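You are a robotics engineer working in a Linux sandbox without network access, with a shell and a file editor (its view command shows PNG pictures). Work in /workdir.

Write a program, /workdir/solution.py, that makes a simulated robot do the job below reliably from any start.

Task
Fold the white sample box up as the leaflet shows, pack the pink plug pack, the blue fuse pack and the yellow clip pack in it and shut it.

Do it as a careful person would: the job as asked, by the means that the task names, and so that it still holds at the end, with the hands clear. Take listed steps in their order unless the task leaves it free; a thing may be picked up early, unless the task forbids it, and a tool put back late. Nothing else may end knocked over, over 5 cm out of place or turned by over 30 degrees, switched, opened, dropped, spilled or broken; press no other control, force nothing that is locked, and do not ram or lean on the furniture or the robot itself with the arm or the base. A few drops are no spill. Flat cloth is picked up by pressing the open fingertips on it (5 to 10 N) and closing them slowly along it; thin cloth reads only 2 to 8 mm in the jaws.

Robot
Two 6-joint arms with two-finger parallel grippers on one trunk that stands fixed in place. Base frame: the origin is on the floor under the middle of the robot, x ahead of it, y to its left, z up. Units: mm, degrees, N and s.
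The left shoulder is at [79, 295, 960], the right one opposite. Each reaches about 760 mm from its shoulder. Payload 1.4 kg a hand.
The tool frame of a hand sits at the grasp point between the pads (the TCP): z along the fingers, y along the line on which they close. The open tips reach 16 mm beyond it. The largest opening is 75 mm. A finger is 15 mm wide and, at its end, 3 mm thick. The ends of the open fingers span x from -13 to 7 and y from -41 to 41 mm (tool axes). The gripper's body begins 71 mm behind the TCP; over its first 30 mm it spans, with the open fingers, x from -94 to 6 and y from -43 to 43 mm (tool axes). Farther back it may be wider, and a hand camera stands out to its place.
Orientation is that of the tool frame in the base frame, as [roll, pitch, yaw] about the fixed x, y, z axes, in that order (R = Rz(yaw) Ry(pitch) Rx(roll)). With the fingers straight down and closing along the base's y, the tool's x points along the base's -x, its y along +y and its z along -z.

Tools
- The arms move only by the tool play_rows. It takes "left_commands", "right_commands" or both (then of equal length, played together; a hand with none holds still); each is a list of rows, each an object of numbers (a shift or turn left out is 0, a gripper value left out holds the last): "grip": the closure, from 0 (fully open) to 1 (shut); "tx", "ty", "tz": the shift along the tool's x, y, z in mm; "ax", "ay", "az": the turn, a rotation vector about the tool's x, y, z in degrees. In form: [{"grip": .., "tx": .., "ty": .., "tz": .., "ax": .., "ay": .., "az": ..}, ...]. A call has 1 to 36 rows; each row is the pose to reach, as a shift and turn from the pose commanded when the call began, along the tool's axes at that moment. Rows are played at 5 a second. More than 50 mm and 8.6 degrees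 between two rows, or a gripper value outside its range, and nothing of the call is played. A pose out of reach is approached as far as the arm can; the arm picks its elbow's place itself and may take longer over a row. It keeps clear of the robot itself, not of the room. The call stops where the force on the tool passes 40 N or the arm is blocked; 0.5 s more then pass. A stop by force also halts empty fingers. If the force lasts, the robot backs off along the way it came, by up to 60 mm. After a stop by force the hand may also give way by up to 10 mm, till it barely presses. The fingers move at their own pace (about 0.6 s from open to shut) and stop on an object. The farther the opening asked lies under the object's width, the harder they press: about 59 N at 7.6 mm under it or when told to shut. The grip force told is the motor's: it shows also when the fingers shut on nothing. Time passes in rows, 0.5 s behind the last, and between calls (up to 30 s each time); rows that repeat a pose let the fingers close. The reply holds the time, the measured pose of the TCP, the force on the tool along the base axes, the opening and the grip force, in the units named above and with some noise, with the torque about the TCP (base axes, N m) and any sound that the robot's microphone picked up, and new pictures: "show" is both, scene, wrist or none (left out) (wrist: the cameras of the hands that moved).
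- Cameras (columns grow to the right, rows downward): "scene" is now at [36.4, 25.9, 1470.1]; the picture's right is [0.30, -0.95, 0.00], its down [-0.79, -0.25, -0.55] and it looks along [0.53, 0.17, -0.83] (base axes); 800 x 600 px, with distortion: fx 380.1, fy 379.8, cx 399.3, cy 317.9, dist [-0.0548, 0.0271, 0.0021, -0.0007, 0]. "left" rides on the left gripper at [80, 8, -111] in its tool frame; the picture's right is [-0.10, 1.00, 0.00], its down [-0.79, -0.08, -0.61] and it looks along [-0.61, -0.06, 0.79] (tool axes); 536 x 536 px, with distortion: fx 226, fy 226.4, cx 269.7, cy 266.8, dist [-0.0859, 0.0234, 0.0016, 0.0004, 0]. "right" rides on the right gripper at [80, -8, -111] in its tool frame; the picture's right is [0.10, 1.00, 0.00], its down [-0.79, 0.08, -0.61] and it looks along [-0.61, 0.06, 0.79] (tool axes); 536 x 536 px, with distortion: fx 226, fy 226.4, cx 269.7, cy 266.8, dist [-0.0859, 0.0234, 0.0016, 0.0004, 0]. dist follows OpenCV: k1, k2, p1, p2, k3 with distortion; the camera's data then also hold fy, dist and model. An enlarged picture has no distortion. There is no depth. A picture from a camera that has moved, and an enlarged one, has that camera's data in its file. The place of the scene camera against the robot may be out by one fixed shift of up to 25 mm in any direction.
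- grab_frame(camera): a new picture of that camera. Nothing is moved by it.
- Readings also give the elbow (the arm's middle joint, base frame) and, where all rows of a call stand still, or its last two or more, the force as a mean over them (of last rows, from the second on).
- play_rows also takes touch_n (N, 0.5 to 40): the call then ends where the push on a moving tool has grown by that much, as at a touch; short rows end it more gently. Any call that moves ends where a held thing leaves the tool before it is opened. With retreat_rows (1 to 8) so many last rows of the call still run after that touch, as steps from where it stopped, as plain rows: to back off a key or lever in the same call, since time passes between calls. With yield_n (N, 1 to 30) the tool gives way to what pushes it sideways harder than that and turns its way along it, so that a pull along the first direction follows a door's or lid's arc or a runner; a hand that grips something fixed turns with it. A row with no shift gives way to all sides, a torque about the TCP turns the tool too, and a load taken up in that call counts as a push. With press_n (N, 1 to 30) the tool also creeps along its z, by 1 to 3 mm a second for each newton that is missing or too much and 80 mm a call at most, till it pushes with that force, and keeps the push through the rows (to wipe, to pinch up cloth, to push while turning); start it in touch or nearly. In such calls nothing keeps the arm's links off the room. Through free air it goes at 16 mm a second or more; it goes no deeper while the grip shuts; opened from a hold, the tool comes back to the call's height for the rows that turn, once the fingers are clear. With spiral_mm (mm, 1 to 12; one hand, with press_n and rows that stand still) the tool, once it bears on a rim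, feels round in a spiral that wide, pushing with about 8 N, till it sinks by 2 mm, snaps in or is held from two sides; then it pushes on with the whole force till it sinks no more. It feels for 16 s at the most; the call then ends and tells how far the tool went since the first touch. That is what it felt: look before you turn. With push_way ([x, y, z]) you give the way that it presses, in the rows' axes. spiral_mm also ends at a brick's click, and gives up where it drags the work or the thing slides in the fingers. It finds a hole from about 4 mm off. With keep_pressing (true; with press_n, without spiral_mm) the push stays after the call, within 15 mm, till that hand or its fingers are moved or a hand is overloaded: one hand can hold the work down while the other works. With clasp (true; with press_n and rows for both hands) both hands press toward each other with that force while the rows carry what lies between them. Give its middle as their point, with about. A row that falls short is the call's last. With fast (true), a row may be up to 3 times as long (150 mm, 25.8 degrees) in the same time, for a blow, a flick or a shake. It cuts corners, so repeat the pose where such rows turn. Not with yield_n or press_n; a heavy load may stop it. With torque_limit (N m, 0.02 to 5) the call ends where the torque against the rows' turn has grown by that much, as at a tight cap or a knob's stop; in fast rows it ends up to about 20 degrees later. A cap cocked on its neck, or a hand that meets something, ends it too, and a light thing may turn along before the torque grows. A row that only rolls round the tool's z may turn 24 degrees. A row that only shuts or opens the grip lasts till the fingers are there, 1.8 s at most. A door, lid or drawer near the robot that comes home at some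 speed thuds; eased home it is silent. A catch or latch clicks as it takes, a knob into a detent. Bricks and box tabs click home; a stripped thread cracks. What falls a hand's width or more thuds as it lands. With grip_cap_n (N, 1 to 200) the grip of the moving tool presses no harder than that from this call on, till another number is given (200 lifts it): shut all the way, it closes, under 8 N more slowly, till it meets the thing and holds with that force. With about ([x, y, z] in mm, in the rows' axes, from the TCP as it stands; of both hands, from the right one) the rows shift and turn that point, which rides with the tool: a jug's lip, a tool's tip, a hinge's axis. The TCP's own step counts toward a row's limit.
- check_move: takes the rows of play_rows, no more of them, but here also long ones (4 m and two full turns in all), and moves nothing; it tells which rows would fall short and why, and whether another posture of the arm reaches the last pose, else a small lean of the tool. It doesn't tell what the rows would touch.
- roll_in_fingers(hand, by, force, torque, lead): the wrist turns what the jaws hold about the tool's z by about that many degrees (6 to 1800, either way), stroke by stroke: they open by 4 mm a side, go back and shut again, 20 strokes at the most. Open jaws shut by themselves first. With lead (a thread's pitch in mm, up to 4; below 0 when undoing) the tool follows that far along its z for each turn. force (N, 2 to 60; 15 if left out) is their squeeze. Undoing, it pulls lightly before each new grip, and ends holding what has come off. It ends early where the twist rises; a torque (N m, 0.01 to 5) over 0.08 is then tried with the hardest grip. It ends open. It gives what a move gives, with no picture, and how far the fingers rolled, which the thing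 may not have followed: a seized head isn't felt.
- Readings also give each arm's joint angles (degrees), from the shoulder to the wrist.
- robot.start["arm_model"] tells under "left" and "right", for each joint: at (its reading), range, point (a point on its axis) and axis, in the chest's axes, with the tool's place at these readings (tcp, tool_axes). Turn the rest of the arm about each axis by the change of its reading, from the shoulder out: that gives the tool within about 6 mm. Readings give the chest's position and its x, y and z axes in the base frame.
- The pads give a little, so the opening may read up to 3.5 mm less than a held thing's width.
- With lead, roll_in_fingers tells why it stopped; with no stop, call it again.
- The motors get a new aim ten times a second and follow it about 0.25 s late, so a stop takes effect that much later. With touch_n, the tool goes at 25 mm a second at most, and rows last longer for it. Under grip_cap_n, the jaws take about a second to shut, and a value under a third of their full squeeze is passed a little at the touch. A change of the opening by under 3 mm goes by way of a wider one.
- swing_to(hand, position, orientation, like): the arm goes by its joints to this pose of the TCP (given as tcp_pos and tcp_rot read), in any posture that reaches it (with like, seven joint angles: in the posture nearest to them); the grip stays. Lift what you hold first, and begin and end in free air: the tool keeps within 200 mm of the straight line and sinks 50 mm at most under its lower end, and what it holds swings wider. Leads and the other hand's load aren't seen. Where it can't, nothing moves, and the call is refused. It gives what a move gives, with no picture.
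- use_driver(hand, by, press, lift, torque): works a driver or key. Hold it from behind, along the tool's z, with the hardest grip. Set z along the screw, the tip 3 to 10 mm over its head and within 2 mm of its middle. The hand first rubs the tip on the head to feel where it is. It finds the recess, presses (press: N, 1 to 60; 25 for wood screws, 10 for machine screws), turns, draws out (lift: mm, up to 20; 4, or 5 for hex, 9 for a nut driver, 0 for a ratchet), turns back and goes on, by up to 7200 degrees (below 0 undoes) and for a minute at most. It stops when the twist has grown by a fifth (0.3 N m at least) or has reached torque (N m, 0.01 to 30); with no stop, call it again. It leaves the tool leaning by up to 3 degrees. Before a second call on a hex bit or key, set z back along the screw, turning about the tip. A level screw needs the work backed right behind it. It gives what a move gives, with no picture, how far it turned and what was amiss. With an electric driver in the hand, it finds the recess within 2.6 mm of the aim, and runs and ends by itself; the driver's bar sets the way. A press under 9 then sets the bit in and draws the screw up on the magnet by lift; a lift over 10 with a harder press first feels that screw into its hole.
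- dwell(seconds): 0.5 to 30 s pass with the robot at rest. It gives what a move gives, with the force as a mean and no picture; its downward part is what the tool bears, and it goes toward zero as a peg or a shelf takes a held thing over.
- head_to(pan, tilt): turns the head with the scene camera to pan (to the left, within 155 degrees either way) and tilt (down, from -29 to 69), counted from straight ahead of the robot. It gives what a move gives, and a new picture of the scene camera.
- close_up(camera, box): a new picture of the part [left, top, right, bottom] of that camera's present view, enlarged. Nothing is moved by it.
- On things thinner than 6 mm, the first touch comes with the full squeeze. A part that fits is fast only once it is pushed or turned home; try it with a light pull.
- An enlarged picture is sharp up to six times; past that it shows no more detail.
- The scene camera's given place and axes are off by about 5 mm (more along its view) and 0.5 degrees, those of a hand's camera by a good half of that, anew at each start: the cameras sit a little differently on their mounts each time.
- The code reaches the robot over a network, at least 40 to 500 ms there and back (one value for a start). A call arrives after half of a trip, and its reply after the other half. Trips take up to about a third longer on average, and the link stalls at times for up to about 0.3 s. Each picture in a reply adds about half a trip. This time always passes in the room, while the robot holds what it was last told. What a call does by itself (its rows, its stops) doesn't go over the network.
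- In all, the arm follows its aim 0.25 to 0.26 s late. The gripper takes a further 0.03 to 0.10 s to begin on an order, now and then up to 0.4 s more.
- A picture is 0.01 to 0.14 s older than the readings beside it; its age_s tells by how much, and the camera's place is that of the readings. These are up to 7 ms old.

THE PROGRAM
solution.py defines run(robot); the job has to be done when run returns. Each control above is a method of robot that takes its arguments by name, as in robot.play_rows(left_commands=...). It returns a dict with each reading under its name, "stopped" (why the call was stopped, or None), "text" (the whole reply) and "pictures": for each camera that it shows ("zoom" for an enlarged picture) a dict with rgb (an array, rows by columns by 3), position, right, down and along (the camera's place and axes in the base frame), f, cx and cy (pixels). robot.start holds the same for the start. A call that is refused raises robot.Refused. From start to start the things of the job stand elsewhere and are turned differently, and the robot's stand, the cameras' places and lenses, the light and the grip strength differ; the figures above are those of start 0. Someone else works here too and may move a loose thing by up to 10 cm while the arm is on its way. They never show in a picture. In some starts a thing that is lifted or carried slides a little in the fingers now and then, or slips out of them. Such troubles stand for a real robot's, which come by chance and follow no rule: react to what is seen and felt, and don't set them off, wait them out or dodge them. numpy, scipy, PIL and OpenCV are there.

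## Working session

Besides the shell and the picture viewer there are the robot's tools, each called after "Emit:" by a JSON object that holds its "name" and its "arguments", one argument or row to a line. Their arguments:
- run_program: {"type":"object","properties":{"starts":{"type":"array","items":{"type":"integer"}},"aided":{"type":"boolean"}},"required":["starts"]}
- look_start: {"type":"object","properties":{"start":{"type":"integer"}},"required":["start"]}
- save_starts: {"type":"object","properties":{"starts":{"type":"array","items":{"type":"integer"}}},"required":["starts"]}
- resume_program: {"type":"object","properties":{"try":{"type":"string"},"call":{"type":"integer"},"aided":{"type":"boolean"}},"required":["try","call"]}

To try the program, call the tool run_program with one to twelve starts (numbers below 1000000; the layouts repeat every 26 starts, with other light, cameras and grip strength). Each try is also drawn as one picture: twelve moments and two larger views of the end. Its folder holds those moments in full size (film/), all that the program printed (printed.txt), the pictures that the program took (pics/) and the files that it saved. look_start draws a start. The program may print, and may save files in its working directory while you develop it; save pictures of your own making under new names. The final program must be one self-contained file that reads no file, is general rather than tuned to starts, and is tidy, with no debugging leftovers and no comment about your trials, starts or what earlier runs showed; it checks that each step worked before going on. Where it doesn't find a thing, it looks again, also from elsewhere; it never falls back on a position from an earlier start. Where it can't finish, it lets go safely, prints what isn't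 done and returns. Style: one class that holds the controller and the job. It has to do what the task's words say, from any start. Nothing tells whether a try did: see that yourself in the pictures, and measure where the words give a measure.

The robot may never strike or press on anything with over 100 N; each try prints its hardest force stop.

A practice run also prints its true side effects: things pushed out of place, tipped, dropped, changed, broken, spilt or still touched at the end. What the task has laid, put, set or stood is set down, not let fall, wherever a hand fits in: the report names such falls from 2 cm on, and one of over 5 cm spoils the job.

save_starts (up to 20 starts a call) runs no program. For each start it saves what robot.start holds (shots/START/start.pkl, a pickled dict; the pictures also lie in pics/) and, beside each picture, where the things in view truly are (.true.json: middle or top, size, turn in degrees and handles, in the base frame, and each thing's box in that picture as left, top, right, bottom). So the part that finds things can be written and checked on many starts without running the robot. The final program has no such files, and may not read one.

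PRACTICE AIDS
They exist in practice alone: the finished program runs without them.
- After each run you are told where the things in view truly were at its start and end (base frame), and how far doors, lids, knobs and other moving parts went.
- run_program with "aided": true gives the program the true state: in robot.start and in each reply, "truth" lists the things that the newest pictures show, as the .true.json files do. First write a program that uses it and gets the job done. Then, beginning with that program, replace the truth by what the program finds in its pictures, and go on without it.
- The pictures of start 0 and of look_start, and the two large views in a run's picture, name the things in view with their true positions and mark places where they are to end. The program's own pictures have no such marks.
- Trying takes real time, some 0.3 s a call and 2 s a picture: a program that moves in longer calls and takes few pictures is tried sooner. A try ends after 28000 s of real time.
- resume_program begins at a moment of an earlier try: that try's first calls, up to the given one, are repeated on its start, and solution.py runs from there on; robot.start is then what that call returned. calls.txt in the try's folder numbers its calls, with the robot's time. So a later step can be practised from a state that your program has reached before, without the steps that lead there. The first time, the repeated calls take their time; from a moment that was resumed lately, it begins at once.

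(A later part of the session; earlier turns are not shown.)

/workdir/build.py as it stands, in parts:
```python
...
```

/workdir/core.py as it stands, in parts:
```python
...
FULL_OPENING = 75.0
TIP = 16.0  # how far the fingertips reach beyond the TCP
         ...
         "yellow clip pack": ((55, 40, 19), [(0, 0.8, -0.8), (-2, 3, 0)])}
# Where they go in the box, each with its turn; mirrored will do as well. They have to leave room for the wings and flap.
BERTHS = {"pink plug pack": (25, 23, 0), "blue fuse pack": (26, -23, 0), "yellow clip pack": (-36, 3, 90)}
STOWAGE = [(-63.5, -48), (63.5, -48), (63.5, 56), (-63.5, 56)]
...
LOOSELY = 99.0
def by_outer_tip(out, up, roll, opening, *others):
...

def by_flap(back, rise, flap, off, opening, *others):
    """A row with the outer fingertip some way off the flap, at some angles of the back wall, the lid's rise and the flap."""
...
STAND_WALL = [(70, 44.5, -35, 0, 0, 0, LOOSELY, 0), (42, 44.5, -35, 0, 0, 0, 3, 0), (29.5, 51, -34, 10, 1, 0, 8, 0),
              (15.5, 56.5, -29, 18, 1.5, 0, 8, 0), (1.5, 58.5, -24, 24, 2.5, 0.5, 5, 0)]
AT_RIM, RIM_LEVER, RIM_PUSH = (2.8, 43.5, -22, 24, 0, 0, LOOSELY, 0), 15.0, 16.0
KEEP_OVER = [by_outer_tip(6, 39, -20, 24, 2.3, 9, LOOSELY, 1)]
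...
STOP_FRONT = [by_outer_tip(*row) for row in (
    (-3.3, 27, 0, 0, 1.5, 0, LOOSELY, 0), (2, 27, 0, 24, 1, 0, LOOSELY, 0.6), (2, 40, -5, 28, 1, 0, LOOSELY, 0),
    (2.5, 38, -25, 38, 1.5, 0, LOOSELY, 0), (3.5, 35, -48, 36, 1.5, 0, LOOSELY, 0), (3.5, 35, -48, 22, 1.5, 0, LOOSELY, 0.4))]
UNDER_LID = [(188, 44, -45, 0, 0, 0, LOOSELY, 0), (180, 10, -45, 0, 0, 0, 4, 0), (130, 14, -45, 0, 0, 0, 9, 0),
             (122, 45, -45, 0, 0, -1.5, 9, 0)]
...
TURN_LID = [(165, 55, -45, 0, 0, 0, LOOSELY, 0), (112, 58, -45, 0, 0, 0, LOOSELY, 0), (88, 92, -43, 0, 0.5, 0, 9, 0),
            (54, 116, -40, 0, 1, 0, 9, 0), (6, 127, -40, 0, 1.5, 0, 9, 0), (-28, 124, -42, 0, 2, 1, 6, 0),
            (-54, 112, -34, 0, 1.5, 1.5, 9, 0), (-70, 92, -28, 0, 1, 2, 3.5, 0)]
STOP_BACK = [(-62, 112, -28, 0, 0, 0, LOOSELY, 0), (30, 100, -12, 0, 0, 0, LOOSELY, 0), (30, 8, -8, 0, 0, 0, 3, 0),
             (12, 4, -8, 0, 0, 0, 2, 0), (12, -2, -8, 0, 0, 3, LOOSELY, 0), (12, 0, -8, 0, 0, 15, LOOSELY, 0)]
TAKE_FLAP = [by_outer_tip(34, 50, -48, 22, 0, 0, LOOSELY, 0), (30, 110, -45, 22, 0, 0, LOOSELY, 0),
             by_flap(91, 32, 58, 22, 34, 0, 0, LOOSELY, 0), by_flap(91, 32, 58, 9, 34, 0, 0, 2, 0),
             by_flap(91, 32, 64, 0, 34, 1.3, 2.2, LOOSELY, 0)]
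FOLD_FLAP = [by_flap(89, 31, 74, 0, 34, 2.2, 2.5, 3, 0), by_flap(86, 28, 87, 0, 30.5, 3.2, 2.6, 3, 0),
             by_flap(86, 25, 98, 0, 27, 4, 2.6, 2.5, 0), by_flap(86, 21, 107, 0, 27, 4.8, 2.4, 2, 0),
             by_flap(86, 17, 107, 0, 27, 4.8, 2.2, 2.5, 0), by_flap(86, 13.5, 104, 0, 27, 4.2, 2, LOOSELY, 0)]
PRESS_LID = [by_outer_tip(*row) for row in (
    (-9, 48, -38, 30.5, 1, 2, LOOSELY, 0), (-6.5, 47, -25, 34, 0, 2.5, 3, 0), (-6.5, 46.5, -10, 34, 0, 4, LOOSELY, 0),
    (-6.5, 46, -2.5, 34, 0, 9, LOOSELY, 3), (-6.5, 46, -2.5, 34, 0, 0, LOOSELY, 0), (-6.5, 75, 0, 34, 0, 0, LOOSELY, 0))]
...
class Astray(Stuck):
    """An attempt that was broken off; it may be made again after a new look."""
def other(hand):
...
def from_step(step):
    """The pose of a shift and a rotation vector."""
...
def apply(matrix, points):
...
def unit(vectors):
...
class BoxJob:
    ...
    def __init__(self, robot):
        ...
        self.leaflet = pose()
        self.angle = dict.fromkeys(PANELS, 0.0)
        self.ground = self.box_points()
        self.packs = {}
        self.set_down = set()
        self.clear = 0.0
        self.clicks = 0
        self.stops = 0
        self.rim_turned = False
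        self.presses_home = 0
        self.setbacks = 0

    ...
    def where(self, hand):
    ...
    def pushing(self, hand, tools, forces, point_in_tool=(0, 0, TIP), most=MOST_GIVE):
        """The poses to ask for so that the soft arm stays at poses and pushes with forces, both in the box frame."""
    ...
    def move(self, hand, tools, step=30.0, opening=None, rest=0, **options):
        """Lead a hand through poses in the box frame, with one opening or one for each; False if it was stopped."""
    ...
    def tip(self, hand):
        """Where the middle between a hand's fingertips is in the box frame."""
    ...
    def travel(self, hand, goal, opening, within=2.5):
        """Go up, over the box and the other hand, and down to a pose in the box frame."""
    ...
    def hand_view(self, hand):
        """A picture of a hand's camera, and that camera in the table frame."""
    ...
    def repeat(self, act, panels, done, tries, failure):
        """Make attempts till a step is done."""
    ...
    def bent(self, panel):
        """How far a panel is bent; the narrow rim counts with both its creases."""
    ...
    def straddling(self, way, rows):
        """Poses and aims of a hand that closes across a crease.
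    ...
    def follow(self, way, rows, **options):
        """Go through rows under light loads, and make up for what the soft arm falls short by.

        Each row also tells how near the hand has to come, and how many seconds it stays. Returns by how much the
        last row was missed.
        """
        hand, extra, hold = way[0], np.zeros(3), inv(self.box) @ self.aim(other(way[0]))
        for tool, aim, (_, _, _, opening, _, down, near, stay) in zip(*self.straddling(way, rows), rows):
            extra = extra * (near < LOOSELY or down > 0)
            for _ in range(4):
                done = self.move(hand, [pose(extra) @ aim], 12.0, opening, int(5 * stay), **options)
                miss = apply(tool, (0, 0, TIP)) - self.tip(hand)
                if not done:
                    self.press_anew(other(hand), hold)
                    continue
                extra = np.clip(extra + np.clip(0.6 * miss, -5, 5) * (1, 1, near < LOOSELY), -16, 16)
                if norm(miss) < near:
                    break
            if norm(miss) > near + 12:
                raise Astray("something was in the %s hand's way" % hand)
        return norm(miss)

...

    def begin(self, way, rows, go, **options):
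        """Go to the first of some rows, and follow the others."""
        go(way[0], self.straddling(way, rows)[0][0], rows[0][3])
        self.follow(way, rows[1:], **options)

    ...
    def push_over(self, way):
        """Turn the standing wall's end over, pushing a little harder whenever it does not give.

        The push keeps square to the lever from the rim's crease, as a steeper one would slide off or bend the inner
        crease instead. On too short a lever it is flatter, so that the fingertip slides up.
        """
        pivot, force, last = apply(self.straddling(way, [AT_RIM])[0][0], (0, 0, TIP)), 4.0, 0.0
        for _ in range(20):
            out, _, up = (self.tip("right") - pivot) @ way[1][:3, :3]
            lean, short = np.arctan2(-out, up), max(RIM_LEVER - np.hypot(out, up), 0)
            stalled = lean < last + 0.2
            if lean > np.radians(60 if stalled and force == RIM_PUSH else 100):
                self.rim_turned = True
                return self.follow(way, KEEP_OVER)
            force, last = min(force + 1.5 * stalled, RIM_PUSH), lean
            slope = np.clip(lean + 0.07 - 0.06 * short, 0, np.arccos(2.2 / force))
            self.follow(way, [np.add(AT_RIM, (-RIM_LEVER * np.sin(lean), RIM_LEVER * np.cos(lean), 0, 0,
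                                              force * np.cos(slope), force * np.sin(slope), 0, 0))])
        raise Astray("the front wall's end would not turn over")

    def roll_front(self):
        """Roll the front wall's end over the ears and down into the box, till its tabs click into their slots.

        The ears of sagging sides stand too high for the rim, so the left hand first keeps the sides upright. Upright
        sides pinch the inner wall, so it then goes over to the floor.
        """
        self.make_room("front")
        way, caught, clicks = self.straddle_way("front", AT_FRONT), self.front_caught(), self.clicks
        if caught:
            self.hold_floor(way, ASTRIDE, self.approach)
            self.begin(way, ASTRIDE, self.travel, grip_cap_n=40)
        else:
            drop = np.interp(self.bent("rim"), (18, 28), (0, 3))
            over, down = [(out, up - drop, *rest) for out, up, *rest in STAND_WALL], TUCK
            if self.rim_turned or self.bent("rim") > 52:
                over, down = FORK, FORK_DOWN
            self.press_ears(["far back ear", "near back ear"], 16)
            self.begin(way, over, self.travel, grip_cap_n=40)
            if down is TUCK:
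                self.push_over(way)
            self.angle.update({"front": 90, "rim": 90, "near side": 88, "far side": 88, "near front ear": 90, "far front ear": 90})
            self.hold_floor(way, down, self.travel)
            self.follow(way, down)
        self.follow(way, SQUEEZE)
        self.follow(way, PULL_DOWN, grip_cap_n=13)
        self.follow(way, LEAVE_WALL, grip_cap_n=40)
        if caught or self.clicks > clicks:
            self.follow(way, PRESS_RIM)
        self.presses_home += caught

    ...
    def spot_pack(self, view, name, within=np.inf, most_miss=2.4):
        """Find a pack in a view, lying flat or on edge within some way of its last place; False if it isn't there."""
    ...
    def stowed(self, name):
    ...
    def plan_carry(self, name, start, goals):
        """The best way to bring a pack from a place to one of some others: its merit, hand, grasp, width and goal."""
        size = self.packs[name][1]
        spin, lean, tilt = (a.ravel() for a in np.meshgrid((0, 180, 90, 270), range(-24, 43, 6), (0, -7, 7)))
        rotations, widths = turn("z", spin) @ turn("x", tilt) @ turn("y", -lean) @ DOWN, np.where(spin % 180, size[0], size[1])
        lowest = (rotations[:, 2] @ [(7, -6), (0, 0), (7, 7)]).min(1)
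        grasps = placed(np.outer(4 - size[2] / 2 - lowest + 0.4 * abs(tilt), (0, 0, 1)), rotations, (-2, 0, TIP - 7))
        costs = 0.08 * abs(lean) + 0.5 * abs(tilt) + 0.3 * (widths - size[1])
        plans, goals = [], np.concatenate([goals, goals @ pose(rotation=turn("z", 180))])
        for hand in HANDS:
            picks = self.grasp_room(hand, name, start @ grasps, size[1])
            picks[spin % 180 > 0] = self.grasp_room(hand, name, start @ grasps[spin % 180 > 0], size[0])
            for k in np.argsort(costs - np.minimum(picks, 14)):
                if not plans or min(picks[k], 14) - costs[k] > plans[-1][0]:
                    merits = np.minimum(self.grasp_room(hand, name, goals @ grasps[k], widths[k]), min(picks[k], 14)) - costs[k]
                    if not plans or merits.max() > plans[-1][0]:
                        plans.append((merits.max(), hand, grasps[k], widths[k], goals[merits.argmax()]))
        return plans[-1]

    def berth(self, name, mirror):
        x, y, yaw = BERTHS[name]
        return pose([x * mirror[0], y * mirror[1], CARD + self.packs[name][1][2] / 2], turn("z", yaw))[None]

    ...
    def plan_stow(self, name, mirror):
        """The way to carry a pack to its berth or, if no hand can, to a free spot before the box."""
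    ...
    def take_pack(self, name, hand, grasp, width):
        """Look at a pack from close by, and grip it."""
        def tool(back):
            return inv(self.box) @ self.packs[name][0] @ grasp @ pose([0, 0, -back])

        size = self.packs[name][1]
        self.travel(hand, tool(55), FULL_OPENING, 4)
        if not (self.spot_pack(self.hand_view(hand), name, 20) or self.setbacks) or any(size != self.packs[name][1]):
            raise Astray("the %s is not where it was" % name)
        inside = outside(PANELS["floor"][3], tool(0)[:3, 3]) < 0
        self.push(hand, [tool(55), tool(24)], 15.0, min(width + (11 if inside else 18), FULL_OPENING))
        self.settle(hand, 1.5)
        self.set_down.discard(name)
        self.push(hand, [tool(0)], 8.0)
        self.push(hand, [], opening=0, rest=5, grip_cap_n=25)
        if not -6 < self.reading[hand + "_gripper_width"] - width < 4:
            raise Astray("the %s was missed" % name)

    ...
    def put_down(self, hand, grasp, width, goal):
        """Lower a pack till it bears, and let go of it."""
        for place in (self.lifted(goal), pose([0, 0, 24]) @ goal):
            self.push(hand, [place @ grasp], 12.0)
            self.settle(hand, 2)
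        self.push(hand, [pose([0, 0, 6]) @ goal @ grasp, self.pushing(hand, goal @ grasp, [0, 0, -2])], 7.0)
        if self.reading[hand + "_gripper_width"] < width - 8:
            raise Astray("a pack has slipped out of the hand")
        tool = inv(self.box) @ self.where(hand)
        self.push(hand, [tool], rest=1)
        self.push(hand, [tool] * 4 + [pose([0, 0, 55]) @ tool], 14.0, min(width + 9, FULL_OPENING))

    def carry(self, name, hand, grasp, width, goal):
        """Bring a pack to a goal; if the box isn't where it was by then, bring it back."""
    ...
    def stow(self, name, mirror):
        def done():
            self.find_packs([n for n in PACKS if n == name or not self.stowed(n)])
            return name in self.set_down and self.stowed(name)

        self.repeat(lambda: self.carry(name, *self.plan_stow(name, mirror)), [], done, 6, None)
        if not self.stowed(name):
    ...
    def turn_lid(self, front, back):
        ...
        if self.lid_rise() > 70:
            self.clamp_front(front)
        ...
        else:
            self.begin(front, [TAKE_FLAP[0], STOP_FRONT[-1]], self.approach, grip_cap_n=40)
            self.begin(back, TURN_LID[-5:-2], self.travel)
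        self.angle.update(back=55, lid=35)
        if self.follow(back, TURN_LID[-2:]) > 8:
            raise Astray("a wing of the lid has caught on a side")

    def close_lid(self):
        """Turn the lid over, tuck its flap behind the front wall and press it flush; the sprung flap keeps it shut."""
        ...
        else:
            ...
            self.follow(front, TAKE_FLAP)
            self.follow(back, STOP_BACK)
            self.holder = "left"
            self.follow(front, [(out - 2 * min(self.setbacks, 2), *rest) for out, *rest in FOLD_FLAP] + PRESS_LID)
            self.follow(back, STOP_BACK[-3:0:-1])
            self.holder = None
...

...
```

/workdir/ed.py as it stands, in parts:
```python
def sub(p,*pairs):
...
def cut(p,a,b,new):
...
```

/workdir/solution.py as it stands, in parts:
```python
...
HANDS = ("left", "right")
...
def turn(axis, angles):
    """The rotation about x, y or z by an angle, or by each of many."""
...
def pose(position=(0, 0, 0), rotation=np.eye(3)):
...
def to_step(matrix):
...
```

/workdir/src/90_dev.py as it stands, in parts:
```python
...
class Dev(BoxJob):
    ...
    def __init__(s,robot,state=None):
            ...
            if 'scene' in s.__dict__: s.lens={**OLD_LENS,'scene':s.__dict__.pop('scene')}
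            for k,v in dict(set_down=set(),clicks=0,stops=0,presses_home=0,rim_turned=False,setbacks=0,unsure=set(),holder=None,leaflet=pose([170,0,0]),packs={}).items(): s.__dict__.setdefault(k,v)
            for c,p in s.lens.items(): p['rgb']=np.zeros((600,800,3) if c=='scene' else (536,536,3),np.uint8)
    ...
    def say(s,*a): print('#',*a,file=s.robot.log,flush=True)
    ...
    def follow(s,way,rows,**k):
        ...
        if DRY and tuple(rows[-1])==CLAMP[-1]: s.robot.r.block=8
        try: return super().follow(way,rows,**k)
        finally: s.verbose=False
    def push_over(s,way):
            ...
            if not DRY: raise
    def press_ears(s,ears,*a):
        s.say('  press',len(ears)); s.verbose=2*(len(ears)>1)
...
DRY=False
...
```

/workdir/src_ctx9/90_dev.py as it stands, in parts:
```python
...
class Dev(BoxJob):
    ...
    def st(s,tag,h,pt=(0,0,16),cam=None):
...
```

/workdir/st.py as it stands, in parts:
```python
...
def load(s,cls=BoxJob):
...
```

```bash
cd /workdir; ./tf 078_start114 318 345 100; echo; ./tf 077_start78 322 345 100; for b in 077 078; do echo $b; for d in runs/${b}_*; do awk '/press 2/{f=1} /LOOK/{f=0} f&&/stopped in/{ if ($0~/left the tool/) a++; else if ($0~/left hand.: the arm was blocked/) b++; else c++} END{printf "%d/%d/%d ", a,b,c}' $d/log.txt; done; echo; done
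```

```text
318 r [4.4 -58.6 46.9][0 -5 9] w24 f91 r41 i31 E90 90 S92 90 | == r [-11 49.3 -22 24 3.7 10.9]
320 r [3.8 -57.1 39.8][0 -3 11] w24 f90 r69 i31 E90 90 S92 90 | == r [-12.2 43.6 -22 24 2.2 11.3]
322 r [3.4 -58.3 33.3][0 -2 9] w24 f91 r96 i30 E90 90 S92 90 | == r [-16.6 47.2 -20 24 2.3 9 ]
324 r [4 -55.2 33.1][-1 -1 5] w24 f91 r97 i27 E90 90 S92 90 | == r [-24.7 6 0 28.2 1 4 ]
332 r [4.8 -48.6 44.2][0 -1 -1] w24 f90 r74 i20 E92 92 S88 88 | 334 r [3.3 -51.4 29.4][1 2 4] w24 f88 r97 i33 E89 89 S90 90 
335 | 3 (right hand): the held thing left the tool; the commanded pose is now the measur                                                                         336 r [4.2 -50.8 29.9][1 0 2] w25 f88 r97 i38 E90 89 S90 90 
338 l [2.5 15.5 2.8][1 2 19] w0 f88 r97 i33 E89 89 S90 90 | 339  7 (right hand): the held thing left the tool; the commanded pose is now the mea
340 r [5.9 -50.5 30.4][0 3 7] w23 f88 r97 i36 E90 89 S90 90 | 342 l [3.3 15.2 3.2][1 -0 18] w0 f88 r97 i35 E89 89 S90 90 
344 r [4.9 -54.4 25.3][0 3 6] w22 f88 r98 i41 E90 90 S90 90 | 

323 r [5.4 -60.1 58 ][-0 -2 4] w29 f91 r15 i32 E90 90 S92 92 | == r [-11.5 58.8 -22 29 5.4 5.8]
325 r [5.2 -56.7 54.7][0 -2 5] w29 f91 r23 i35 E90 90 S92 92 | == r [-14 56.1 -22 29 5 7.7]
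327 r [5.3 -53.1 46.9][-0 -4 6] w29 f91 r42 i35 E90 90 S92 92 | == r [-17.2 50 -22 29 2.7 8.8]
329 r [5.5 -53.6 34.7][-0 -1 6] w29 f89 r73 i35 E90 90 S92 92 | == r [-21.3 48.9 -20 29 1.5 7.5]
331 r [5.5 -53.5 35.4][0 -1 6] w29 f89 r74 i35 E90 90 S92 92 | == r [-24.7 6 0 28.2 1 4 ]
337 | 4 (right hand): the held thing left the tool; the commanded pose is now the measur                                                                         338 r [6.1 -54 35.3][0 -0 2] w24 f87 r88 i29 E90 90 S89 89 
340 l [-1.9 30.5 1 ][2 0 19] w0 f86 r81 i26 E89 89 S88 88 | 342 r [5 -49.5 45.7][1 -1 -0] w24 f91 r64 i21 E93 94 S87 86 
344 r [4.7 -54.5 31 ][1 1 5] w21 f87 r94 i28 E89 89 S89 89 | 345  7 (right hand): the held thing left the tool; the commanded pose is now the measu
077
6/0/0 2/0/0 3/0/0 0/0/0 3/1/0 0/0/0 12/0/0 3/0/0 1/0/0 1/0/0 2/0/0 0/0/0 
078
1/0/0 0/0/0 6/1/0 3/0/0 0/0/0 1/0/0 0/0/0 0/0/0 0/0/0 0/0/0 0/0/1 9/0/0 
```

```bash
cd /workdir; cat lk.py | head -30; cat > /tmp/e.py <<'E'
import glob,pickle,re,numpy as np
from lk import *
from solution import *
def states(d):
    f=open(d+'/states.pkl','rb')
    while True:
        try: n,s=pickle.load(f)
        except EOFError: return
        yield n,pickle.loads(s)
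for d in sorted(glob.glob('runs/078_*')):
    L=open(d+'/log.txt').read().split('press 2')[1].split('LOOK')[0]
    ns=[int(x) for x in re.findall(r'\n(\d+) play',L)]
    out={h:[] for h in HANDS}
    for n,s in states(d):
        if n<ns[0]: continue
        if n>ns[-1]: break
        r=s['saved_reading']
        for h in HANDS:
            ro,p,y=r[h+'_tcp_rot']; P=pose(r[h+'_tcp_pos'],turn('z',y)@turn('y',p)@turn('x',ro)); st=to_step(inv(P)@s['command'][h])
            out[h].append((round(norm(st[:3])),round(norm(st[3:])),n))
    print(d[5:],max(out['left']),max(out['right']),out['right'][-4:] if '115' in d else '')
E
PYTHONPATH=$PYTHONPATH:. python3 /tmp/e.py; grep -h "^316 " runs/078_start115/log.txt; grep -h "^416 \|^478 " runs/078_start106/log.txt; grep "^ *31[46]\b" runs/078_start115/calls.txt | cut -c1-300
```

```text
from st import *
def looks(d):
    g=open(d+'/looks.pkl','rb'); o=[]
    try:
        while True: o.append(pickle.load(g))
    except (EOFError,pickle.UnpicklingError): return o
def picsof(d):
    C=[int(l.split()[0]) for l in open(d+'/log.txt') if re.match(r'\d+ (grab_frame|close_up|head_to)',l)]
    K={int(l.split()[0]):l.split()[1] for l in open(d+'/log.txt') if re.match(r'\d+ ',l)}
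    F=sorted(glob.glob(d+'/pics/*.png'),key=lambda f:int(f.split('/')[-1].split('_')[0]))
    return dict(zip(C,F[-len(C):])),K
078_start104 (72, 13, 403) (101, 14, 398) 
078_start105 (3, 0, 315) (2, 0, 315) 
078_start106 (102, 18, 412) (63, 11, 389) 
078_start107 (98, 17, 322) (113, 16, 344) 
078_start108 (76, 15, 338) (107, 15, 330) 
078_start110 (71, 13, 356) (105, 14, 345) 
078_start111 (5, 0, 269) (1, 1, 272) 
078_start112 (3, 1, 263) (2, 0, 263) 
078_start113 (5, 0, 309) (1, 0, 312) 
078_start114 (2, 0, 290) (3, 0, 290) 
078_start115 (66, 14, 314) (76, 12, 314) [(0, 0, 316), (3, 0, 319), (3, 0, 320), (3, 0, 322)]
078_start83 (77, 15, 355) (111, 18, 298) 
316 play_rows 710.9 [([-0.1, 0.2, -0.2], 53.6), ([-0.6, -0.2, 3.0], 24.1)] ['stopped in row 1 (right hand): the arm was blocked (hand on something outside); the commanded pose is now the measured one'] stopped in row 1 (right hand): the arm was blocked (hand on something outside); the commanded pose is now the measured one
416 play_rows 836.0 [([0.8, -0.2, -0.8], 0.0), ([-0.1, 0.8, -0.6], 22.5)] ['stopped in row 9 (left hand): the arm was blocked; the commanded pose is now the measured one'] stopped in row 9 (left hand): the arm was blocked; the commanded pose is now the measured one
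478 play_rows 964.0 [([0.8, -0.5, -0.4], 0.0), ([0.1, 0.2, -0.1], 17.1)] ['stopped in row 9 (left hand): the arm was blocked (hand on something outside); the commanded pose is now the measured one'] stopped in row 9 (left hand): the arm was blocked (hand on something outside); the commanded pose is now the measured one
314 709.2 s play_rows
316 710.9 s play_rows
```

```bash
cd /workdir; ./tf 078_start83 260 284 100; echo; ./tf 078_start108 256 274 100; cat runs/07[78]_*/log.txt | grep -o "stopped in row [0-9]* ([a-z]* hand): [^;']*" | sed 's/row [0-9]*//; s/[0-9.]\+/N/g' | sort | uniq -c
```

```text
263 LOOK t662/787/82 0.77 0.7 c0.37 [-1.6 3.4 0.7] f49 r13 | press 2
265 l [1.1 27.8 63.8][-0 0 1] w73 f49 r1 i23 E86 84 S79 79 | 268 l [-5.1 24.5 35 ][3 0 17] w53 f48 r1 i23 E88 87 S92 91 
 == r [1.5 56.2 -24 24 2.5 0.5] | 271 r [6.4 -104.6 47.4][-2 -1 -1] w0 f48 r1 i23 E88 88 S92 91 
273 r [6.7 -96.2 51.1][-1 -1 1] w10 f58 r1 i23 E89 88 S92 91 | 275 r [5.9 -85.6 55.7][-3 -3 2] w18 f73 r1 i23 E89 89 S92 91 
277 r [6 -69.9 58 ][-3 -4 2] w24 f90 r3 i24 E90 90 S92 91 | 279 r [6.8 -70 57.6][1 -2 1] w24 f90 r3 i24 E90 90 S92 91 
281 r [3 -73.6 51.2][0 -1 0] w24 f90 r3 i24 E90 90 S92 91 | 283 r [3 -74.6 50.9][-2 -2 -0] w24 f89 r3 i24 E90 90 S92 91 
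 == r [-1 58 -22 24 4 0] | 

258 LOOK t721/827/82 0.79 0.63 c0.40 [-32.4 5.3 0.2] f51 r9 | press 2
260 l [-0.6 28.6 63.8][1 1 1] w72 f51 r5 i13 E86 83 S78 78 | 263 l [-5 26.1 33.9][2 1 16] w53 f50 r5 i13 E89 88 S92 91 
 == r [1.5 58.5 -24 24 2.5 0.5] | 266 r [7.3 -106.2 48.6][-1 1 0] w0 f50 r5 i13 E89 88 S92 91 
268 r [7.1 -96 51.8][-2 -1 -1] w10 f60 r5 i13 E89 88 S92 91 | 270 r [6.3 -85.9 56.3][-1 -2 1] w18 f73 r5 i13 E89 89 S92 91 
272 r [5.3 -71 58.5][-4 -3 1] w24 f90 r6 i13 E90 90 S92 91 | == r [-2.3 57.6 -22 24 3.7 1.6]
274 r [4.8 -67.2 58.2][-2 -4 2] w24 f90 r10 i16 E90 90 S92 91 | == r [-5 56.3 -22 24 3.3 2.3]
      4 stopped in  (left hand): the arm was blocked
      4 stopped in  (left hand): the arm was blocked (hand on something outside)
     30 stopped in  (left hand): the force on the tool passed its limit at N N (the readings are from after the stop)
     20 stopped in  (left hand): the held thing left the tool
      2 stopped in  (right hand): the arm was blocked (hand on something outside)
      2 stopped in  (right hand): the force on the tool passed its limit at N N (the readings are from after the stop)
    168 stopped in  (right hand): the held thing left the tool
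```

```bash
cd /workdir; cp -r src src_ctx16; cat ed.py; cat > /tmp/e.py <<'E'
from ed import *
sub('00',
 ('(1.5, 58.5, -24, 24, 2.5, 0.5, 5, 0)]','(1.5, 58.5, -24, 24, 2.5, 0.5, 9, 0)]'),
 ('LOOSELY, 0), 15.0, 16.0','LOOSELY, 0), 15.0, 19.0'),
 ('''# Where they go in the box, each with its turn; mirrored will do as well. They have to leave room for the wings and flap.
BERTHS = {"pink plug pack": (25, 23, 0), "blue fuse pack": (26, -23, 0), "yellow clip pack": (-36, 3, 90)}''',
  '''# Where they go in the box, each with its turn and leeway; mirrored will do as well. The wings and the flap need room too.
BERTHS = {"pink plug pack": (25, 23, 0, (5, 7)), "blue fuse pack": (26, -23, 0, (9, 7)),
          "yellow clip pack": (-36, 3, 90, (5.5, 18))}'''),
 ('        self.rim_turned = False\n','        self.rim_turned = False\n        self.rim_drop = 0.0\n'))
cut('50','        Each row also tells','    def begin(','''        Each row also tells how near the hand has to come, and how many seconds it stays. Returns how far the hand
        is off the last row: outward, along the crease and up.
        """
        hand, extra, hold = way[0], np.zeros(3), inv(self.box) @ self.aim(other(way[0]))
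        for tool, aim, (_, _, _, opening, _, down, near, stay) in zip(*self.straddling(way, rows), rows):
            extra = extra * (near < LOOSELY or down > 0)
            for _ in range(4):
                done = self.move(hand, [pose(extra) @ aim], 12.0, opening, int(5 * stay), **options)
                miss = apply(tool, (0, 0, TIP)) - self.tip(hand)
                if not done:
                    hold = self.press_anew(other(hand), hold)
                    continue
                extra = np.clip(extra + np.clip(0.6 * miss, -5, 5) * (1, 1, near < LOOSELY), -16, 16)
                if norm(miss) < near:
                    break
            off = -miss @ way[1][:3, :3]
            if norm(off * (1, 0.5, 1)) > near + 12:
                raise Astray("something was in the %s hand's way" % hand)
        return off

    def press_anew(self, hand, aim):
        """Let the holding hand press again after a stop, and return its aim.

        Card that slides between the fingers stops both arms, and so does a hand that is too far from its aim.
        """
        for _ in range(4):
            if "force" in self.reading["stopped"]:
                break
            if hand + " hand): the arm was blocked" in self.reading["stopped"]:
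                aim = aim @ from_step(0.12 * to_step(inv(self.box @ aim) @ self.where(hand)))
            if self.move(hand, [aim], 12.0):
                return aim
        raise Astray("the arms were stopped")

''')
cut('50','        The push keeps square','    def roll_front','''        The push keeps square to the lever from the rim's crease, as a steeper one would slide off. On too long a
        lever, the inner crease would bend instead.
        """
        pivot, force, last = apply(self.straddling(way, [AT_RIM])[0][0], (0, 0, TIP)), 4.0, 0.0
        for _ in range(22):
            out, _, up = (self.tip("right") - pivot) @ way[1][:3, :3]
            lean, lever = np.arctan2(-out, up), np.hypot(out, up)
            stalled = lean < last + 0.2
            if lean > np.radians(60 if stalled and force == RIM_PUSH else 95):
                self.rim_turned = True
                return self.follow(way, KEEP_OVER)
            if lean < np.radians(50) and lever > RIM_LEVER + 7:
                break
            force, last = min(force + 1.5 * stalled, RIM_PUSH), lean
            slope = np.clip(lean + 0.07, 0.25, np.arccos(2.2 / force))
            self.follow(way, [np.add(AT_RIM, (-RIM_LEVER * np.sin(lean), RIM_LEVER * np.cos(lean), 0, 0,
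                                              force * np.cos(slope), force * np.sin(slope), 0, 0))])
        self.rim_drop += np.clip(lever - RIM_LEVER, -3, 3)
        raise Astray("the front wall's end would not turn over")

''')
sub('50',('drop = np.interp(self.bent("rim"), (18, 28), (0, 3))','drop = self.rim_drop + np.interp(self.bent("rim"), (18, 28), (0, 3))'))
sub('70',
 ('''            self.begin(front, [TAKE_FLAP[0], STOP_FRONT[-1]], self.approach, grip_cap_n=40)''',
  '''            self.begin(front, [TAKE_FLAP[0], TOUCH_FRONT], self.approach, grip_cap_n=40)'''),
 ('if self.follow(back, TURN_LID[-2:]) > 8:','if norm(self.follow(back, TURN_LID[-2:])) > 8:'),
 ('''    def close_lid(self):''','''    def tuck_flap(self, front, play):
        """Fold the flap in and lower the lid, till the flap's end is behind the front wall.

        The box first slides by some play, up to the hand that backs it.
        """
        for again in range(3):
            farther = np.clip(play, -2, 4) + 0.08 * abs(front[3]) + 2 * min(self.setbacks, 2) + 3 * again
            if self.follow(front, [(out - farther, *rest) for out, *rest in FOLD_FLAP[2 if again else 0:]])[2] < 3.5:
                return
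        raise Astray("the lid's flap has landed on the front wall")

    def close_lid(self):'''),
 ('''            self.follow(back, STOP_BACK)
            self.holder = "left"
            self.follow(front, [(out - 2 * min(self.setbacks, 2), *rest) for out, *rest in FOLD_FLAP] + PRESS_LID)
''','''            play = self.follow(back, STOP_BACK)[0] - 1
            self.holder = "left"
            self.tuck_flap(front, play)
            self.follow(front, PRESS_LID)
'''))
sub('00',('by_flap(86, 13.5, 104, 0, 27, 4.2, 2, LOOSELY, 0)]','by_flap(86, 13.5, 104, 0, 27, 4.4, 2, 3, 0)]'),
 ('UNDER_LID = [','TOUCH_FRONT = by_outer_tip(3.5, 35, -48, 22, 0.4, 0, LOOSELY, 0.4)\nUNDER_LID = ['))
sub('60',
 ('x, y, yaw = BERTHS[name]','x, y, yaw, _ = BERTHS[name]'),
 ('''        """Look at a pack from close by, and grip it."""''','''        """Look at a pack from close by, and grip it; a slanted view tells little of how far off the pack is."""'''),
 ('''        size = self.packs[name][1]
        self.travel(hand, tool(55), FULL_OPENING, 4)
        if not (self.spot_pack(self.hand_view(hand), name, 20) or self.setbacks) or any(size != self.packs[name][1]):
            raise Astray("the %s is not where it was" % name)
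''','''        expected, size = self.packs[name]
        self.travel(hand, tool(55), FULL_OPENING, 4)
        view = self.hand_view(hand)
        if not (self.spot_pack(view, name, 20) or self.setbacks) or any(size != self.packs[name][1]):
            raise Astray("the %s is not where it was" % name)
        seen = self.packs[name][0]
        sight = unit((seen - view[1])[:3, 3]) * (1, 1, 0)
        self.packs[name] = pose(sight * (sight @ (expected - seen)[:3, 3])) @ seen, size
'''),
 ('''[pose([0, 0, 6]) @ goal @ grasp, self.pushing(hand, goal @ grasp, [0, 0, -2])], 7.0)''','''[pose([0, 0, -4]) @ goal @ grasp], 7.0)'''),
 ('''            return name in self.set_down and self.stowed(name)

        self.repeat(lambda: self.carry(name, *self.plan_stow(name, mirror)), [], done, 6, None)''',
  '''            off = abs(inv(self.box) @ self.packs[name][0] - self.berth(name, mirror)[0])[:2, 3]
            return name in self.set_down and self.stowed(name) and all(off < np.add(BERTHS[name][3], self.setbacks))

        self.repeat(lambda: self.carry(name, *self.plan_stow(name, mirror)), [], done, 8, None)'''))
sub('90',('rim_turned=False,','rim_turned=False,rim_drop=0,'),
 ('''    def press_ears(s,ears''','''    def tuck_flap(s,front,play):
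        s.say('  tuck play %.1f'%play)
        try: super().tuck_flap(front,play)
        except Astray:
            if not DRY: raise
    def press_ears(s,ears'''),
 ('''        try: return super().follow(way,rows,**k)
''','''        try:
            r=super().follow(way,rows,**k)
            if len(rows)>1: s.say('  off',r)
            return r
'''))
E
PYTHONPATH=$PYTHONPATH:. python3 /tmp/e.py; sed -n '/def hand_view/,/^    def [a-z]/p' src/*.py | head -30; cat exp/f1.py; cat b
```

```text
def sub(p,*pairs):
    import glob
    p=glob.glob('/workdir/src/%s*.py'%p)[0] if len(p)==2 else p
    s=open(p).read()
    for a,b in pairs:
        assert s.count(a)==1,(p,a,s.count(a)); s=s.replace(a,b)
    open(p,'w').write(s)
def cut(p,a,b,new):
    import glob
    p=glob.glob('/workdir/src/%s*.py'%p)[0] if len(p)==2 else p
    s=open(p).read(); assert s.count(a)==1,(a,s.count(a)); i=s.index(a); k=s.index(b,i+1) if b else len(s)
    open(p,'w').write(s[:i]+new+s[k:])
    def hand_view(self, hand):
        """A picture of a hand's camera, and that camera in the table frame."""
        picture = {**self.robot.grab_frame(camera=hand)["pictures"][hand], "on hand": True}
        return picture, self.camera_place(hand, picture)

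    # ---------------------------------------------------------------- finding the flat blank

    @staticmethod
    def blank_mask(xs, ys, yaw=0.0):
def run(robot):
    try: Dev(robot).run()
    except Exception:
        import traceback; t=traceback.format_exc(); open('crash.txt','w').write(t); print('CRASH',t[-200:])
#!/bin/sh
# ./b eN [run call] [grep]
cd /workdir; rm -rf /tmp/dry/*
if [ -n "$2" ] && [ "$2" != - ]; then
 d=$(ls -d runs/$2_*); f=/tmp/state.pkl; python3 -c "
import pickle
g=open('$d/states.pkl','rb'); r=None
try:
    while True:
        k,s=pickle.load(g)
        if k==$3: r=s
except EOFError: open('$f','wb').write(r)
" || exit 1
 python3 build.py exp/$1.py $f
else python3 build.py exp/$1.py; fi && python3 dry.py $4
```

```bash
cd /workdir; python3 build.py exp/f1.py; (OMP_NUM_THREADS=1 OPENBLAS_NUM_THREADS=1 timeout 500 python3 dry2.py 0 2>&1 | tail -4 &  OMP_NUM_THREADS=1 OPENBLAS_NUM_THREADS=1 timeout 500 python3 dry2.py 12 2>&1 | tail -4; wait)
```

```text
12: NS52 FS3 FBE41 NBE63 FFE7 NFE38 rim31 front-6 SLIDE[-12, -15, 12] >15 tilt32 front15 tilt32 NW73 FW74 flap155 lid2 p10l b2l y-4l tilt32 tilt-8 tilt32 tilt-8 || end [496. 128.  13.] edge+113 22s sim1034 
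0: NS43 (NS top22 l0) FS-11 SLIDE[-36, -105, 0] >20 FS20 FBE57 NBE51 FFE39 NFE37 rim46 front12 tilt8 front12 tilt8 NW52 FW39 flap172 lid-9 SLIDE[0, -30, 0] >20 p3l b-5l y3l tilt24 tilt-32 tilt24 tilt-32 || end [416. 100. -24.] edge+50 24s sim997 
```

```bash
cd /workdir; python3 build.py exp/f1.py; grep -n "^LIMIT\|^BUILT\|LIMIT *=" solution.py; cat build.py
```

```text
2125:BUILT=1798093191; LIMIT=62
import sys,glob,base64
parts=sorted(glob.glob('src/[0-8]*.py'))
src=''.join(open(p).read() for p in parts)
if len(sys.argv)>1:
    src+='\n'+open('src/90_dev.py').read()
    src+='\nSTATE=%r\n'%(base64.b64encode(open(sys.argv[2],'rb').read()).decode() if len(sys.argv)>2 else None)
    import time; src+='BUILT=%d; LIMIT=62\n'%time.time()
    src+=open(sys.argv[1]).read()
    src+='''
_run=run
def run(robot):
    try: _run(robot)
    except Stuck as e: print('STUCK',e)
'''
else: src=src.rstrip()+'\n\n\ndef run(robot):\n    BoxJob(robot).run()\n'
compile(src,'solution.py','exec')
open('solution.py','w').write(src)
open('core.py','w').write(''.join(open(p).read() for p in parts))
```

Emit:
{"name": "run_program", "arguments": {
  "starts": [83,107,109,116,130,131,132,133,134,136,139,141],
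  "aided": true
}}

```text
start 83: the program ran to its end; ended at 1689 s after 849 calls; force stops 0; side effects: none; picture: runs/079_start83/film.png
truly, at the start (base frame, mm): white sample box middle [423.0, 189.0, 751.0], turned 12.0 degrees; pink plug pack middle [380.0, -50.0, 759.0], turned -110.0 degrees; white sample box inside top [422.0, 190.0, 753.0], turned 12.0 degrees; blue fuse pack middle [460.0, -130.0, 759.0], turned 178.0 degrees; yellow clip pack middle [494.0, -60.0, 759.0], turned -109.0 degrees; blue trial plug middle [405.0, -215.0, 794.0], turned -90.0 degrees; white sample box left side middle [331.0, 170.0, 751.0], turned to -0.0 degrees (shut 90.0, open 0.0); white sample box left front ear middle [349.0, 86.0, 751.0], turned to -0.0 degrees (shut 90.0, open 0.0); red trial plug middle [405.0, -280.0, 794.0], turned -90.0 degrees; white sample box left back ear middle [315.0, 251.0, 751.0], turned to 0.0 degrees (shut 90.0, open 0.0); white sample box front wall middle [439.0, 107.0, 751.0], turned to -0.0 degrees (shut 90.0, open 0.0); white sample box wall top middle [444.0, 83.0, 751.0], turned to -0.0 degrees (shut 90.0, open 0.0); white sample box inner wall middle [449.0, 59.0, 751.0], turned to 0.0 degrees (shut 90.0, open 0.0); white twin adaptor middle [507.0, -250.0, 786.0], turned -90.0 degrees; white sample box back wall middle [406.0, 270.0, 751.0], turned to -0.0 degrees (shut 90.0, open 0.0); white sample box left lid wing middle [308.0, 332.0, 751.0], turned to 0.0 degrees (shut 90.0, open 0.0)
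truly, at the end (base frame, mm): white sample box middle [405.0, 155.0, 751.0], turned 22.0 degrees; white sample box inside top [405.0, 157.0, 753.0], turned 22.0 degrees; orange pilot light middle [390.0, -440.0, 789.0], turned -90.0 degrees; white sample box back wall middle [382.0, 213.0, 773.0], turned to 87.1 degrees (shut 90.0, open 0.0); red trial plug middle [405.0, -280.0, 794.0], turned -90.0 degrees; white sample box left back ear middle [339.0, 191.0, 773.0], turned to 89.5 degrees (shut 90.0, open 0.0); white sample box lid middle [403.0, 162.0, 795.0], turned to 92.7 degrees (shut 90.0, open 0.0); pin fit test work board middle [460.0, -440.0, 765.0], turned -90.0 degrees; blue trial plug middle [405.0, -215.0, 794.0], turned -90.0 degrees; white sample box left lid wing middle [343.0, 135.0, 779.0], turned to 96.8 degrees (shut 90.0, open 0.0); white sample box right side middle [472.0, 183.0, 773.0], turned to 89.0 degrees (shut 90.0, open 0.0); pin fit tester middle [508.0, -440.0, 780.0], turned -90.0 degrees; white sample box left side middle [339.0, 128.0, 773.0], turned to 89.0 degrees (shut 90.0, open 0.0); white sample box wall top middle [428.0, 101.0, 795.0], turned to 85.5 degrees (shut 90.0, open 0.0); white twin adaptor middle [507.0, -250.0, 786.0], turned -90.0 degrees; white sample box inner wall middle [426.0, 105.0, 774.0], turned to 93.7 degrees (shut 90.0, open 0.0)
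truly, parts that move: white sample box left side turns from 90 (shut) to 0 (open) degrees: -0 at the start, -0 to 133.3 on the way, 89 at the end; white sample box left front ear turns from 90 (shut) to 0 (open) degrees: -0 at the start, -0 to 147.1 on the way, 89.5 at the end; white sample box left back ear turns from 90 (shut) to 0 (open) degrees: 0 at the start, 0 to 159 on the way, 89.5 at the end; white sample box front wall turns from 90 (shut) to 0 (open) degrees: -0 at the start, -0.1 to 90.8 on the way, 89.3 at the end; white sample box wall top turns from 90 (shut) to 0 (open) degrees: -0 at the start, -0 to 97.9 on the way, 85.5 at the end; white sample box inner wall turns from 90 (shut) to 0 (open) degrees: 0 at the start, 0 to 107.2 on the way, 93.7 at the end; white sample box back wall turns from 90 (shut) to 0 (open) degrees: -0 at the start, -0.7 to 90.7 on the way, 87.1 at the end; white sample box left lid wing turns from 90 (shut) to 0 (open) degrees: 0 at the start, 0 to 162.9 on the way, 96.8 at the end
Broke an attempt off: the left hand was stopped
Broke an attempt off: the front wall's end would not turn over
The box is folded, packed and shut.

start 107: the program ran to its end; ended at 1900 s after 910 calls; force stops 0; side effects: none; picture: runs/079_start107/film.png
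truly, at the start (base frame, mm): white sample box middle [494.0, 110.0, 751.0], turned 20.0 degrees; pink plug pack middle [465.0, -152.0, 759.0], turned -113.0 degrees; white sample box inside top [493.0, 112.0, 753.0], turned 20.0 degrees; blue fuse pack middle [382.0, -93.0, 759.0], turned -161.0 degrees; yellow clip pack middle [562.0, -111.0, 759.0], turned -81.0 degrees; blue trial plug middle [455.0, -265.0, 794.0], turned -90.0 degrees; white sample box left front ear middle [436.0, -2.0, 751.0], turned to -0.0 degrees (shut 90.0, open 0.0); white sample box left back ear middle [378.0, 156.0, 751.0], turned to 0.0 degrees (shut 90.0, open 0.0); red trial plug middle [455.0, -330.0, 794.0], turned -90.0 degrees; white sample box left side middle [406.0, 79.0, 751.0], turned to 0.0 degrees (shut 90.0, open 0.0); white sample box left lid wing middle [360.0, 236.0, 751.0], turned to 0.0 degrees (shut 90.0, open 0.0); white sample box back wall middle [465.0, 189.0, 751.0], turned to -0.0 degrees (shut 90.0, open 0.0); white sample box inner wall middle [539.0, -14.0, 751.0], turned to 0.0 degrees (shut 90.0, open 0.0); white twin adaptor middle [557.0, -300.0, 786.0], turned -90.0 degrees; white sample box wall top middle [531.0, 9.0, 751.0], turned to -0.0 degrees (shut 90.0, open 0.0); white sample box front wall middle [522.0, 32.0, 751.0], turned to -0.0 degrees (shut 90.0, open 0.0)
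truly, at the end (base frame, mm): white sample box middle [494.0, 102.0, 751.0], turned 31.0 degrees; white sample box inside top [493.0, 103.0, 753.0], turned 31.0 degrees; orange pilot light middle [440.0, -490.0, 789.0], turned -90.0 degrees; red trial plug middle [455.0, -330.0, 794.0], turned -90.0 degrees; blue trial plug middle [455.0, -265.0, 794.0], turned -90.0 degrees; white sample box back wall middle [462.0, 156.0, 773.0], turned to 87.0 degrees (shut 90.0, open 0.0); white sample box left back ear middle [423.0, 128.0, 773.0], turned to 89.4 degrees (shut 90.0, open 0.0); pin fit test work board middle [510.0, -490.0, 765.0], turned -90.0 degrees; white sample box lid middle [490.0, 108.0, 795.0], turned to 92.7 degrees (shut 90.0, open 0.0); pin fit tester middle [558.0, -490.0, 780.0], turned -90.0 degrees; white twin adaptor middle [557.0, -300.0, 786.0], turned -90.0 degrees; white sample box left lid wing middle [435.0, 72.0, 779.0], turned to 95.1 degrees (shut 90.0, open 0.0); white sample box right side middle [556.0, 139.0, 773.0], turned to 89.0 degrees (shut 90.0, open 0.0); white sample box left side middle [432.0, 65.0, 773.0], turned to 89.0 degrees (shut 90.0, open 0.0)
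truly, parts that move: white sample box left front ear turns from 90 (shut) to 0 (open) degrees: -0 at the start, -0 to 152.5 on the way, 89.5 at the end; white sample box left back ear turns from 90 (shut) to 0 (open) degrees: 0 at the start, -0.1 to 155.4 on the way, 89.4 at the end; white sample box left side turns from 90 (shut) to 0 (open) degrees: 0 at the start, 0 to 133.5 on the way, 89 at the end; white sample box left lid wing turns from 90 (shut) to 0 (open) degrees: 0 at the start, 0 to 161.4 on the way, 95.1 at the end; white sample box back wall turns from 90 (shut) to 0 (open) degrees: -0 at the start, -0.2 to 90.7 on the way, 87 at the end; white sample box inner wall turns from 90 (shut) to 0 (open) degrees: 0 at the start, -0.3 to 108.3 on the way, 96.3 at the end; white sample box wall top turns from 90 (shut) to 0 (open) degrees: -0 at the start, -0 to 99.3 on the way, 84.2 at the end; white sample box front wall turns from 90 (shut) to 0 (open) degrees: -0 at the start, -0 to 91.5 on the way, 89.4 at the end
Broke an attempt off: the left hand was stopped
Broke an attempt off: something was in the right hand's way
Broke an attempt off: something was in the right hand's way
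The box is folded, packed and shut.

start 109: the program ran to its end; ended at 1533 s after 747 calls; force stops 0; side effects: none; picture: runs/079_start109/film.png
truly, at the start (base frame, mm): white sample box middle [422.0, 189.0, 751.0], turned 12.0 degrees; pink plug pack middle [380.0, -50.0, 759.0], turned -110.0 degrees; white sample box inside top [422.0, 190.0, 753.0], turned 12.0 degrees; blue fuse pack middle [460.0, -130.0, 759.0], turned 178.0 degrees; yellow clip pack middle [494.0, -60.0, 759.0], turned -109.0 degrees; blue trial plug middle [405.0, -215.0, 794.0], turned -90.0 degrees; white sample box left side middle [331.0, 170.0, 751.0], turned to -0.0 degrees (shut 90.0, open 0.0); white sample box left front ear middle [349.0, 86.0, 751.0], turned to -0.0 degrees (shut 90.0, open 0.0); white sample box left back ear middle [315.0, 251.0, 751.0], turned to 0.0 degrees (shut 90.0, open 0.0); red trial plug middle [405.0, -280.0, 794.0], turned -90.0 degrees; white sample box front wall middle [439.0, 107.0, 751.0], turned to -0.0 degrees (shut 90.0, open 0.0); white sample box back wall middle [406.0, 270.0, 751.0], turned to -0.0 degrees (shut 90.0, open 0.0); white sample box wall top middle [444.0, 83.0, 751.0], turned to -0.0 degrees (shut 90.0, open 0.0); white sample box left lid wing middle [308.0, 332.0, 751.0], turned to 0.0 degrees (shut 90.0, open 0.0); white twin adaptor middle [507.0, -250.0, 786.0], turned -90.0 degrees; white sample box inner wall middle [449.0, 59.0, 751.0], turned to 0.0 degrees (shut 90.0, open 0.0)
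truly, at the end (base frame, mm): white sample box middle [406.0, 170.0, 751.0], turned 15.0 degrees; white sample box inside top [405.0, 172.0, 753.0], turned 15.0 degrees; orange pilot light middle [390.0, -440.0, 789.0], turned -90.0 degrees; white sample box back wall middle [389.0, 230.0, 773.0], turned to 87.3 degrees (shut 90.0, open 0.0); white sample box left back ear middle [345.0, 214.0, 773.0], turned to 89.7 degrees (shut 90.0, open 0.0); red trial plug middle [405.0, -280.0, 794.0], turned -90.0 degrees; white sample box lid middle [404.0, 177.0, 792.0], turned to 95.3 degrees (shut 90.0, open 0.0); pin fit test work board middle [460.0, -440.0, 765.0], turned -90.0 degrees; white sample box left lid wing middle [341.0, 158.0, 776.0], turned to 96.1 degrees (shut 90.0, open 0.0); blue trial plug middle [405.0, -215.0, 794.0], turned -90.0 degrees; white sample box left side middle [337.0, 151.0, 773.0], turned to 89.6 degrees (shut 90.0, open 0.0); white sample box right side middle [475.0, 189.0, 773.0], turned to 89.6 degrees (shut 90.0, open 0.0); pin fit tester middle [508.0, -440.0, 780.0], turned -90.0 degrees; white sample box wall top middle [421.0, 113.0, 795.0], turned to 81.7 degrees (shut 90.0, open 0.0); white sample box lid flap middle [419.0, 122.0, 772.0], turned to 84.3 degrees (shut 90.0, open 0.0); white sample box inner wall middle [420.0, 117.0, 774.0], turned to 97.3 degrees (shut 90.0, open 0.0)
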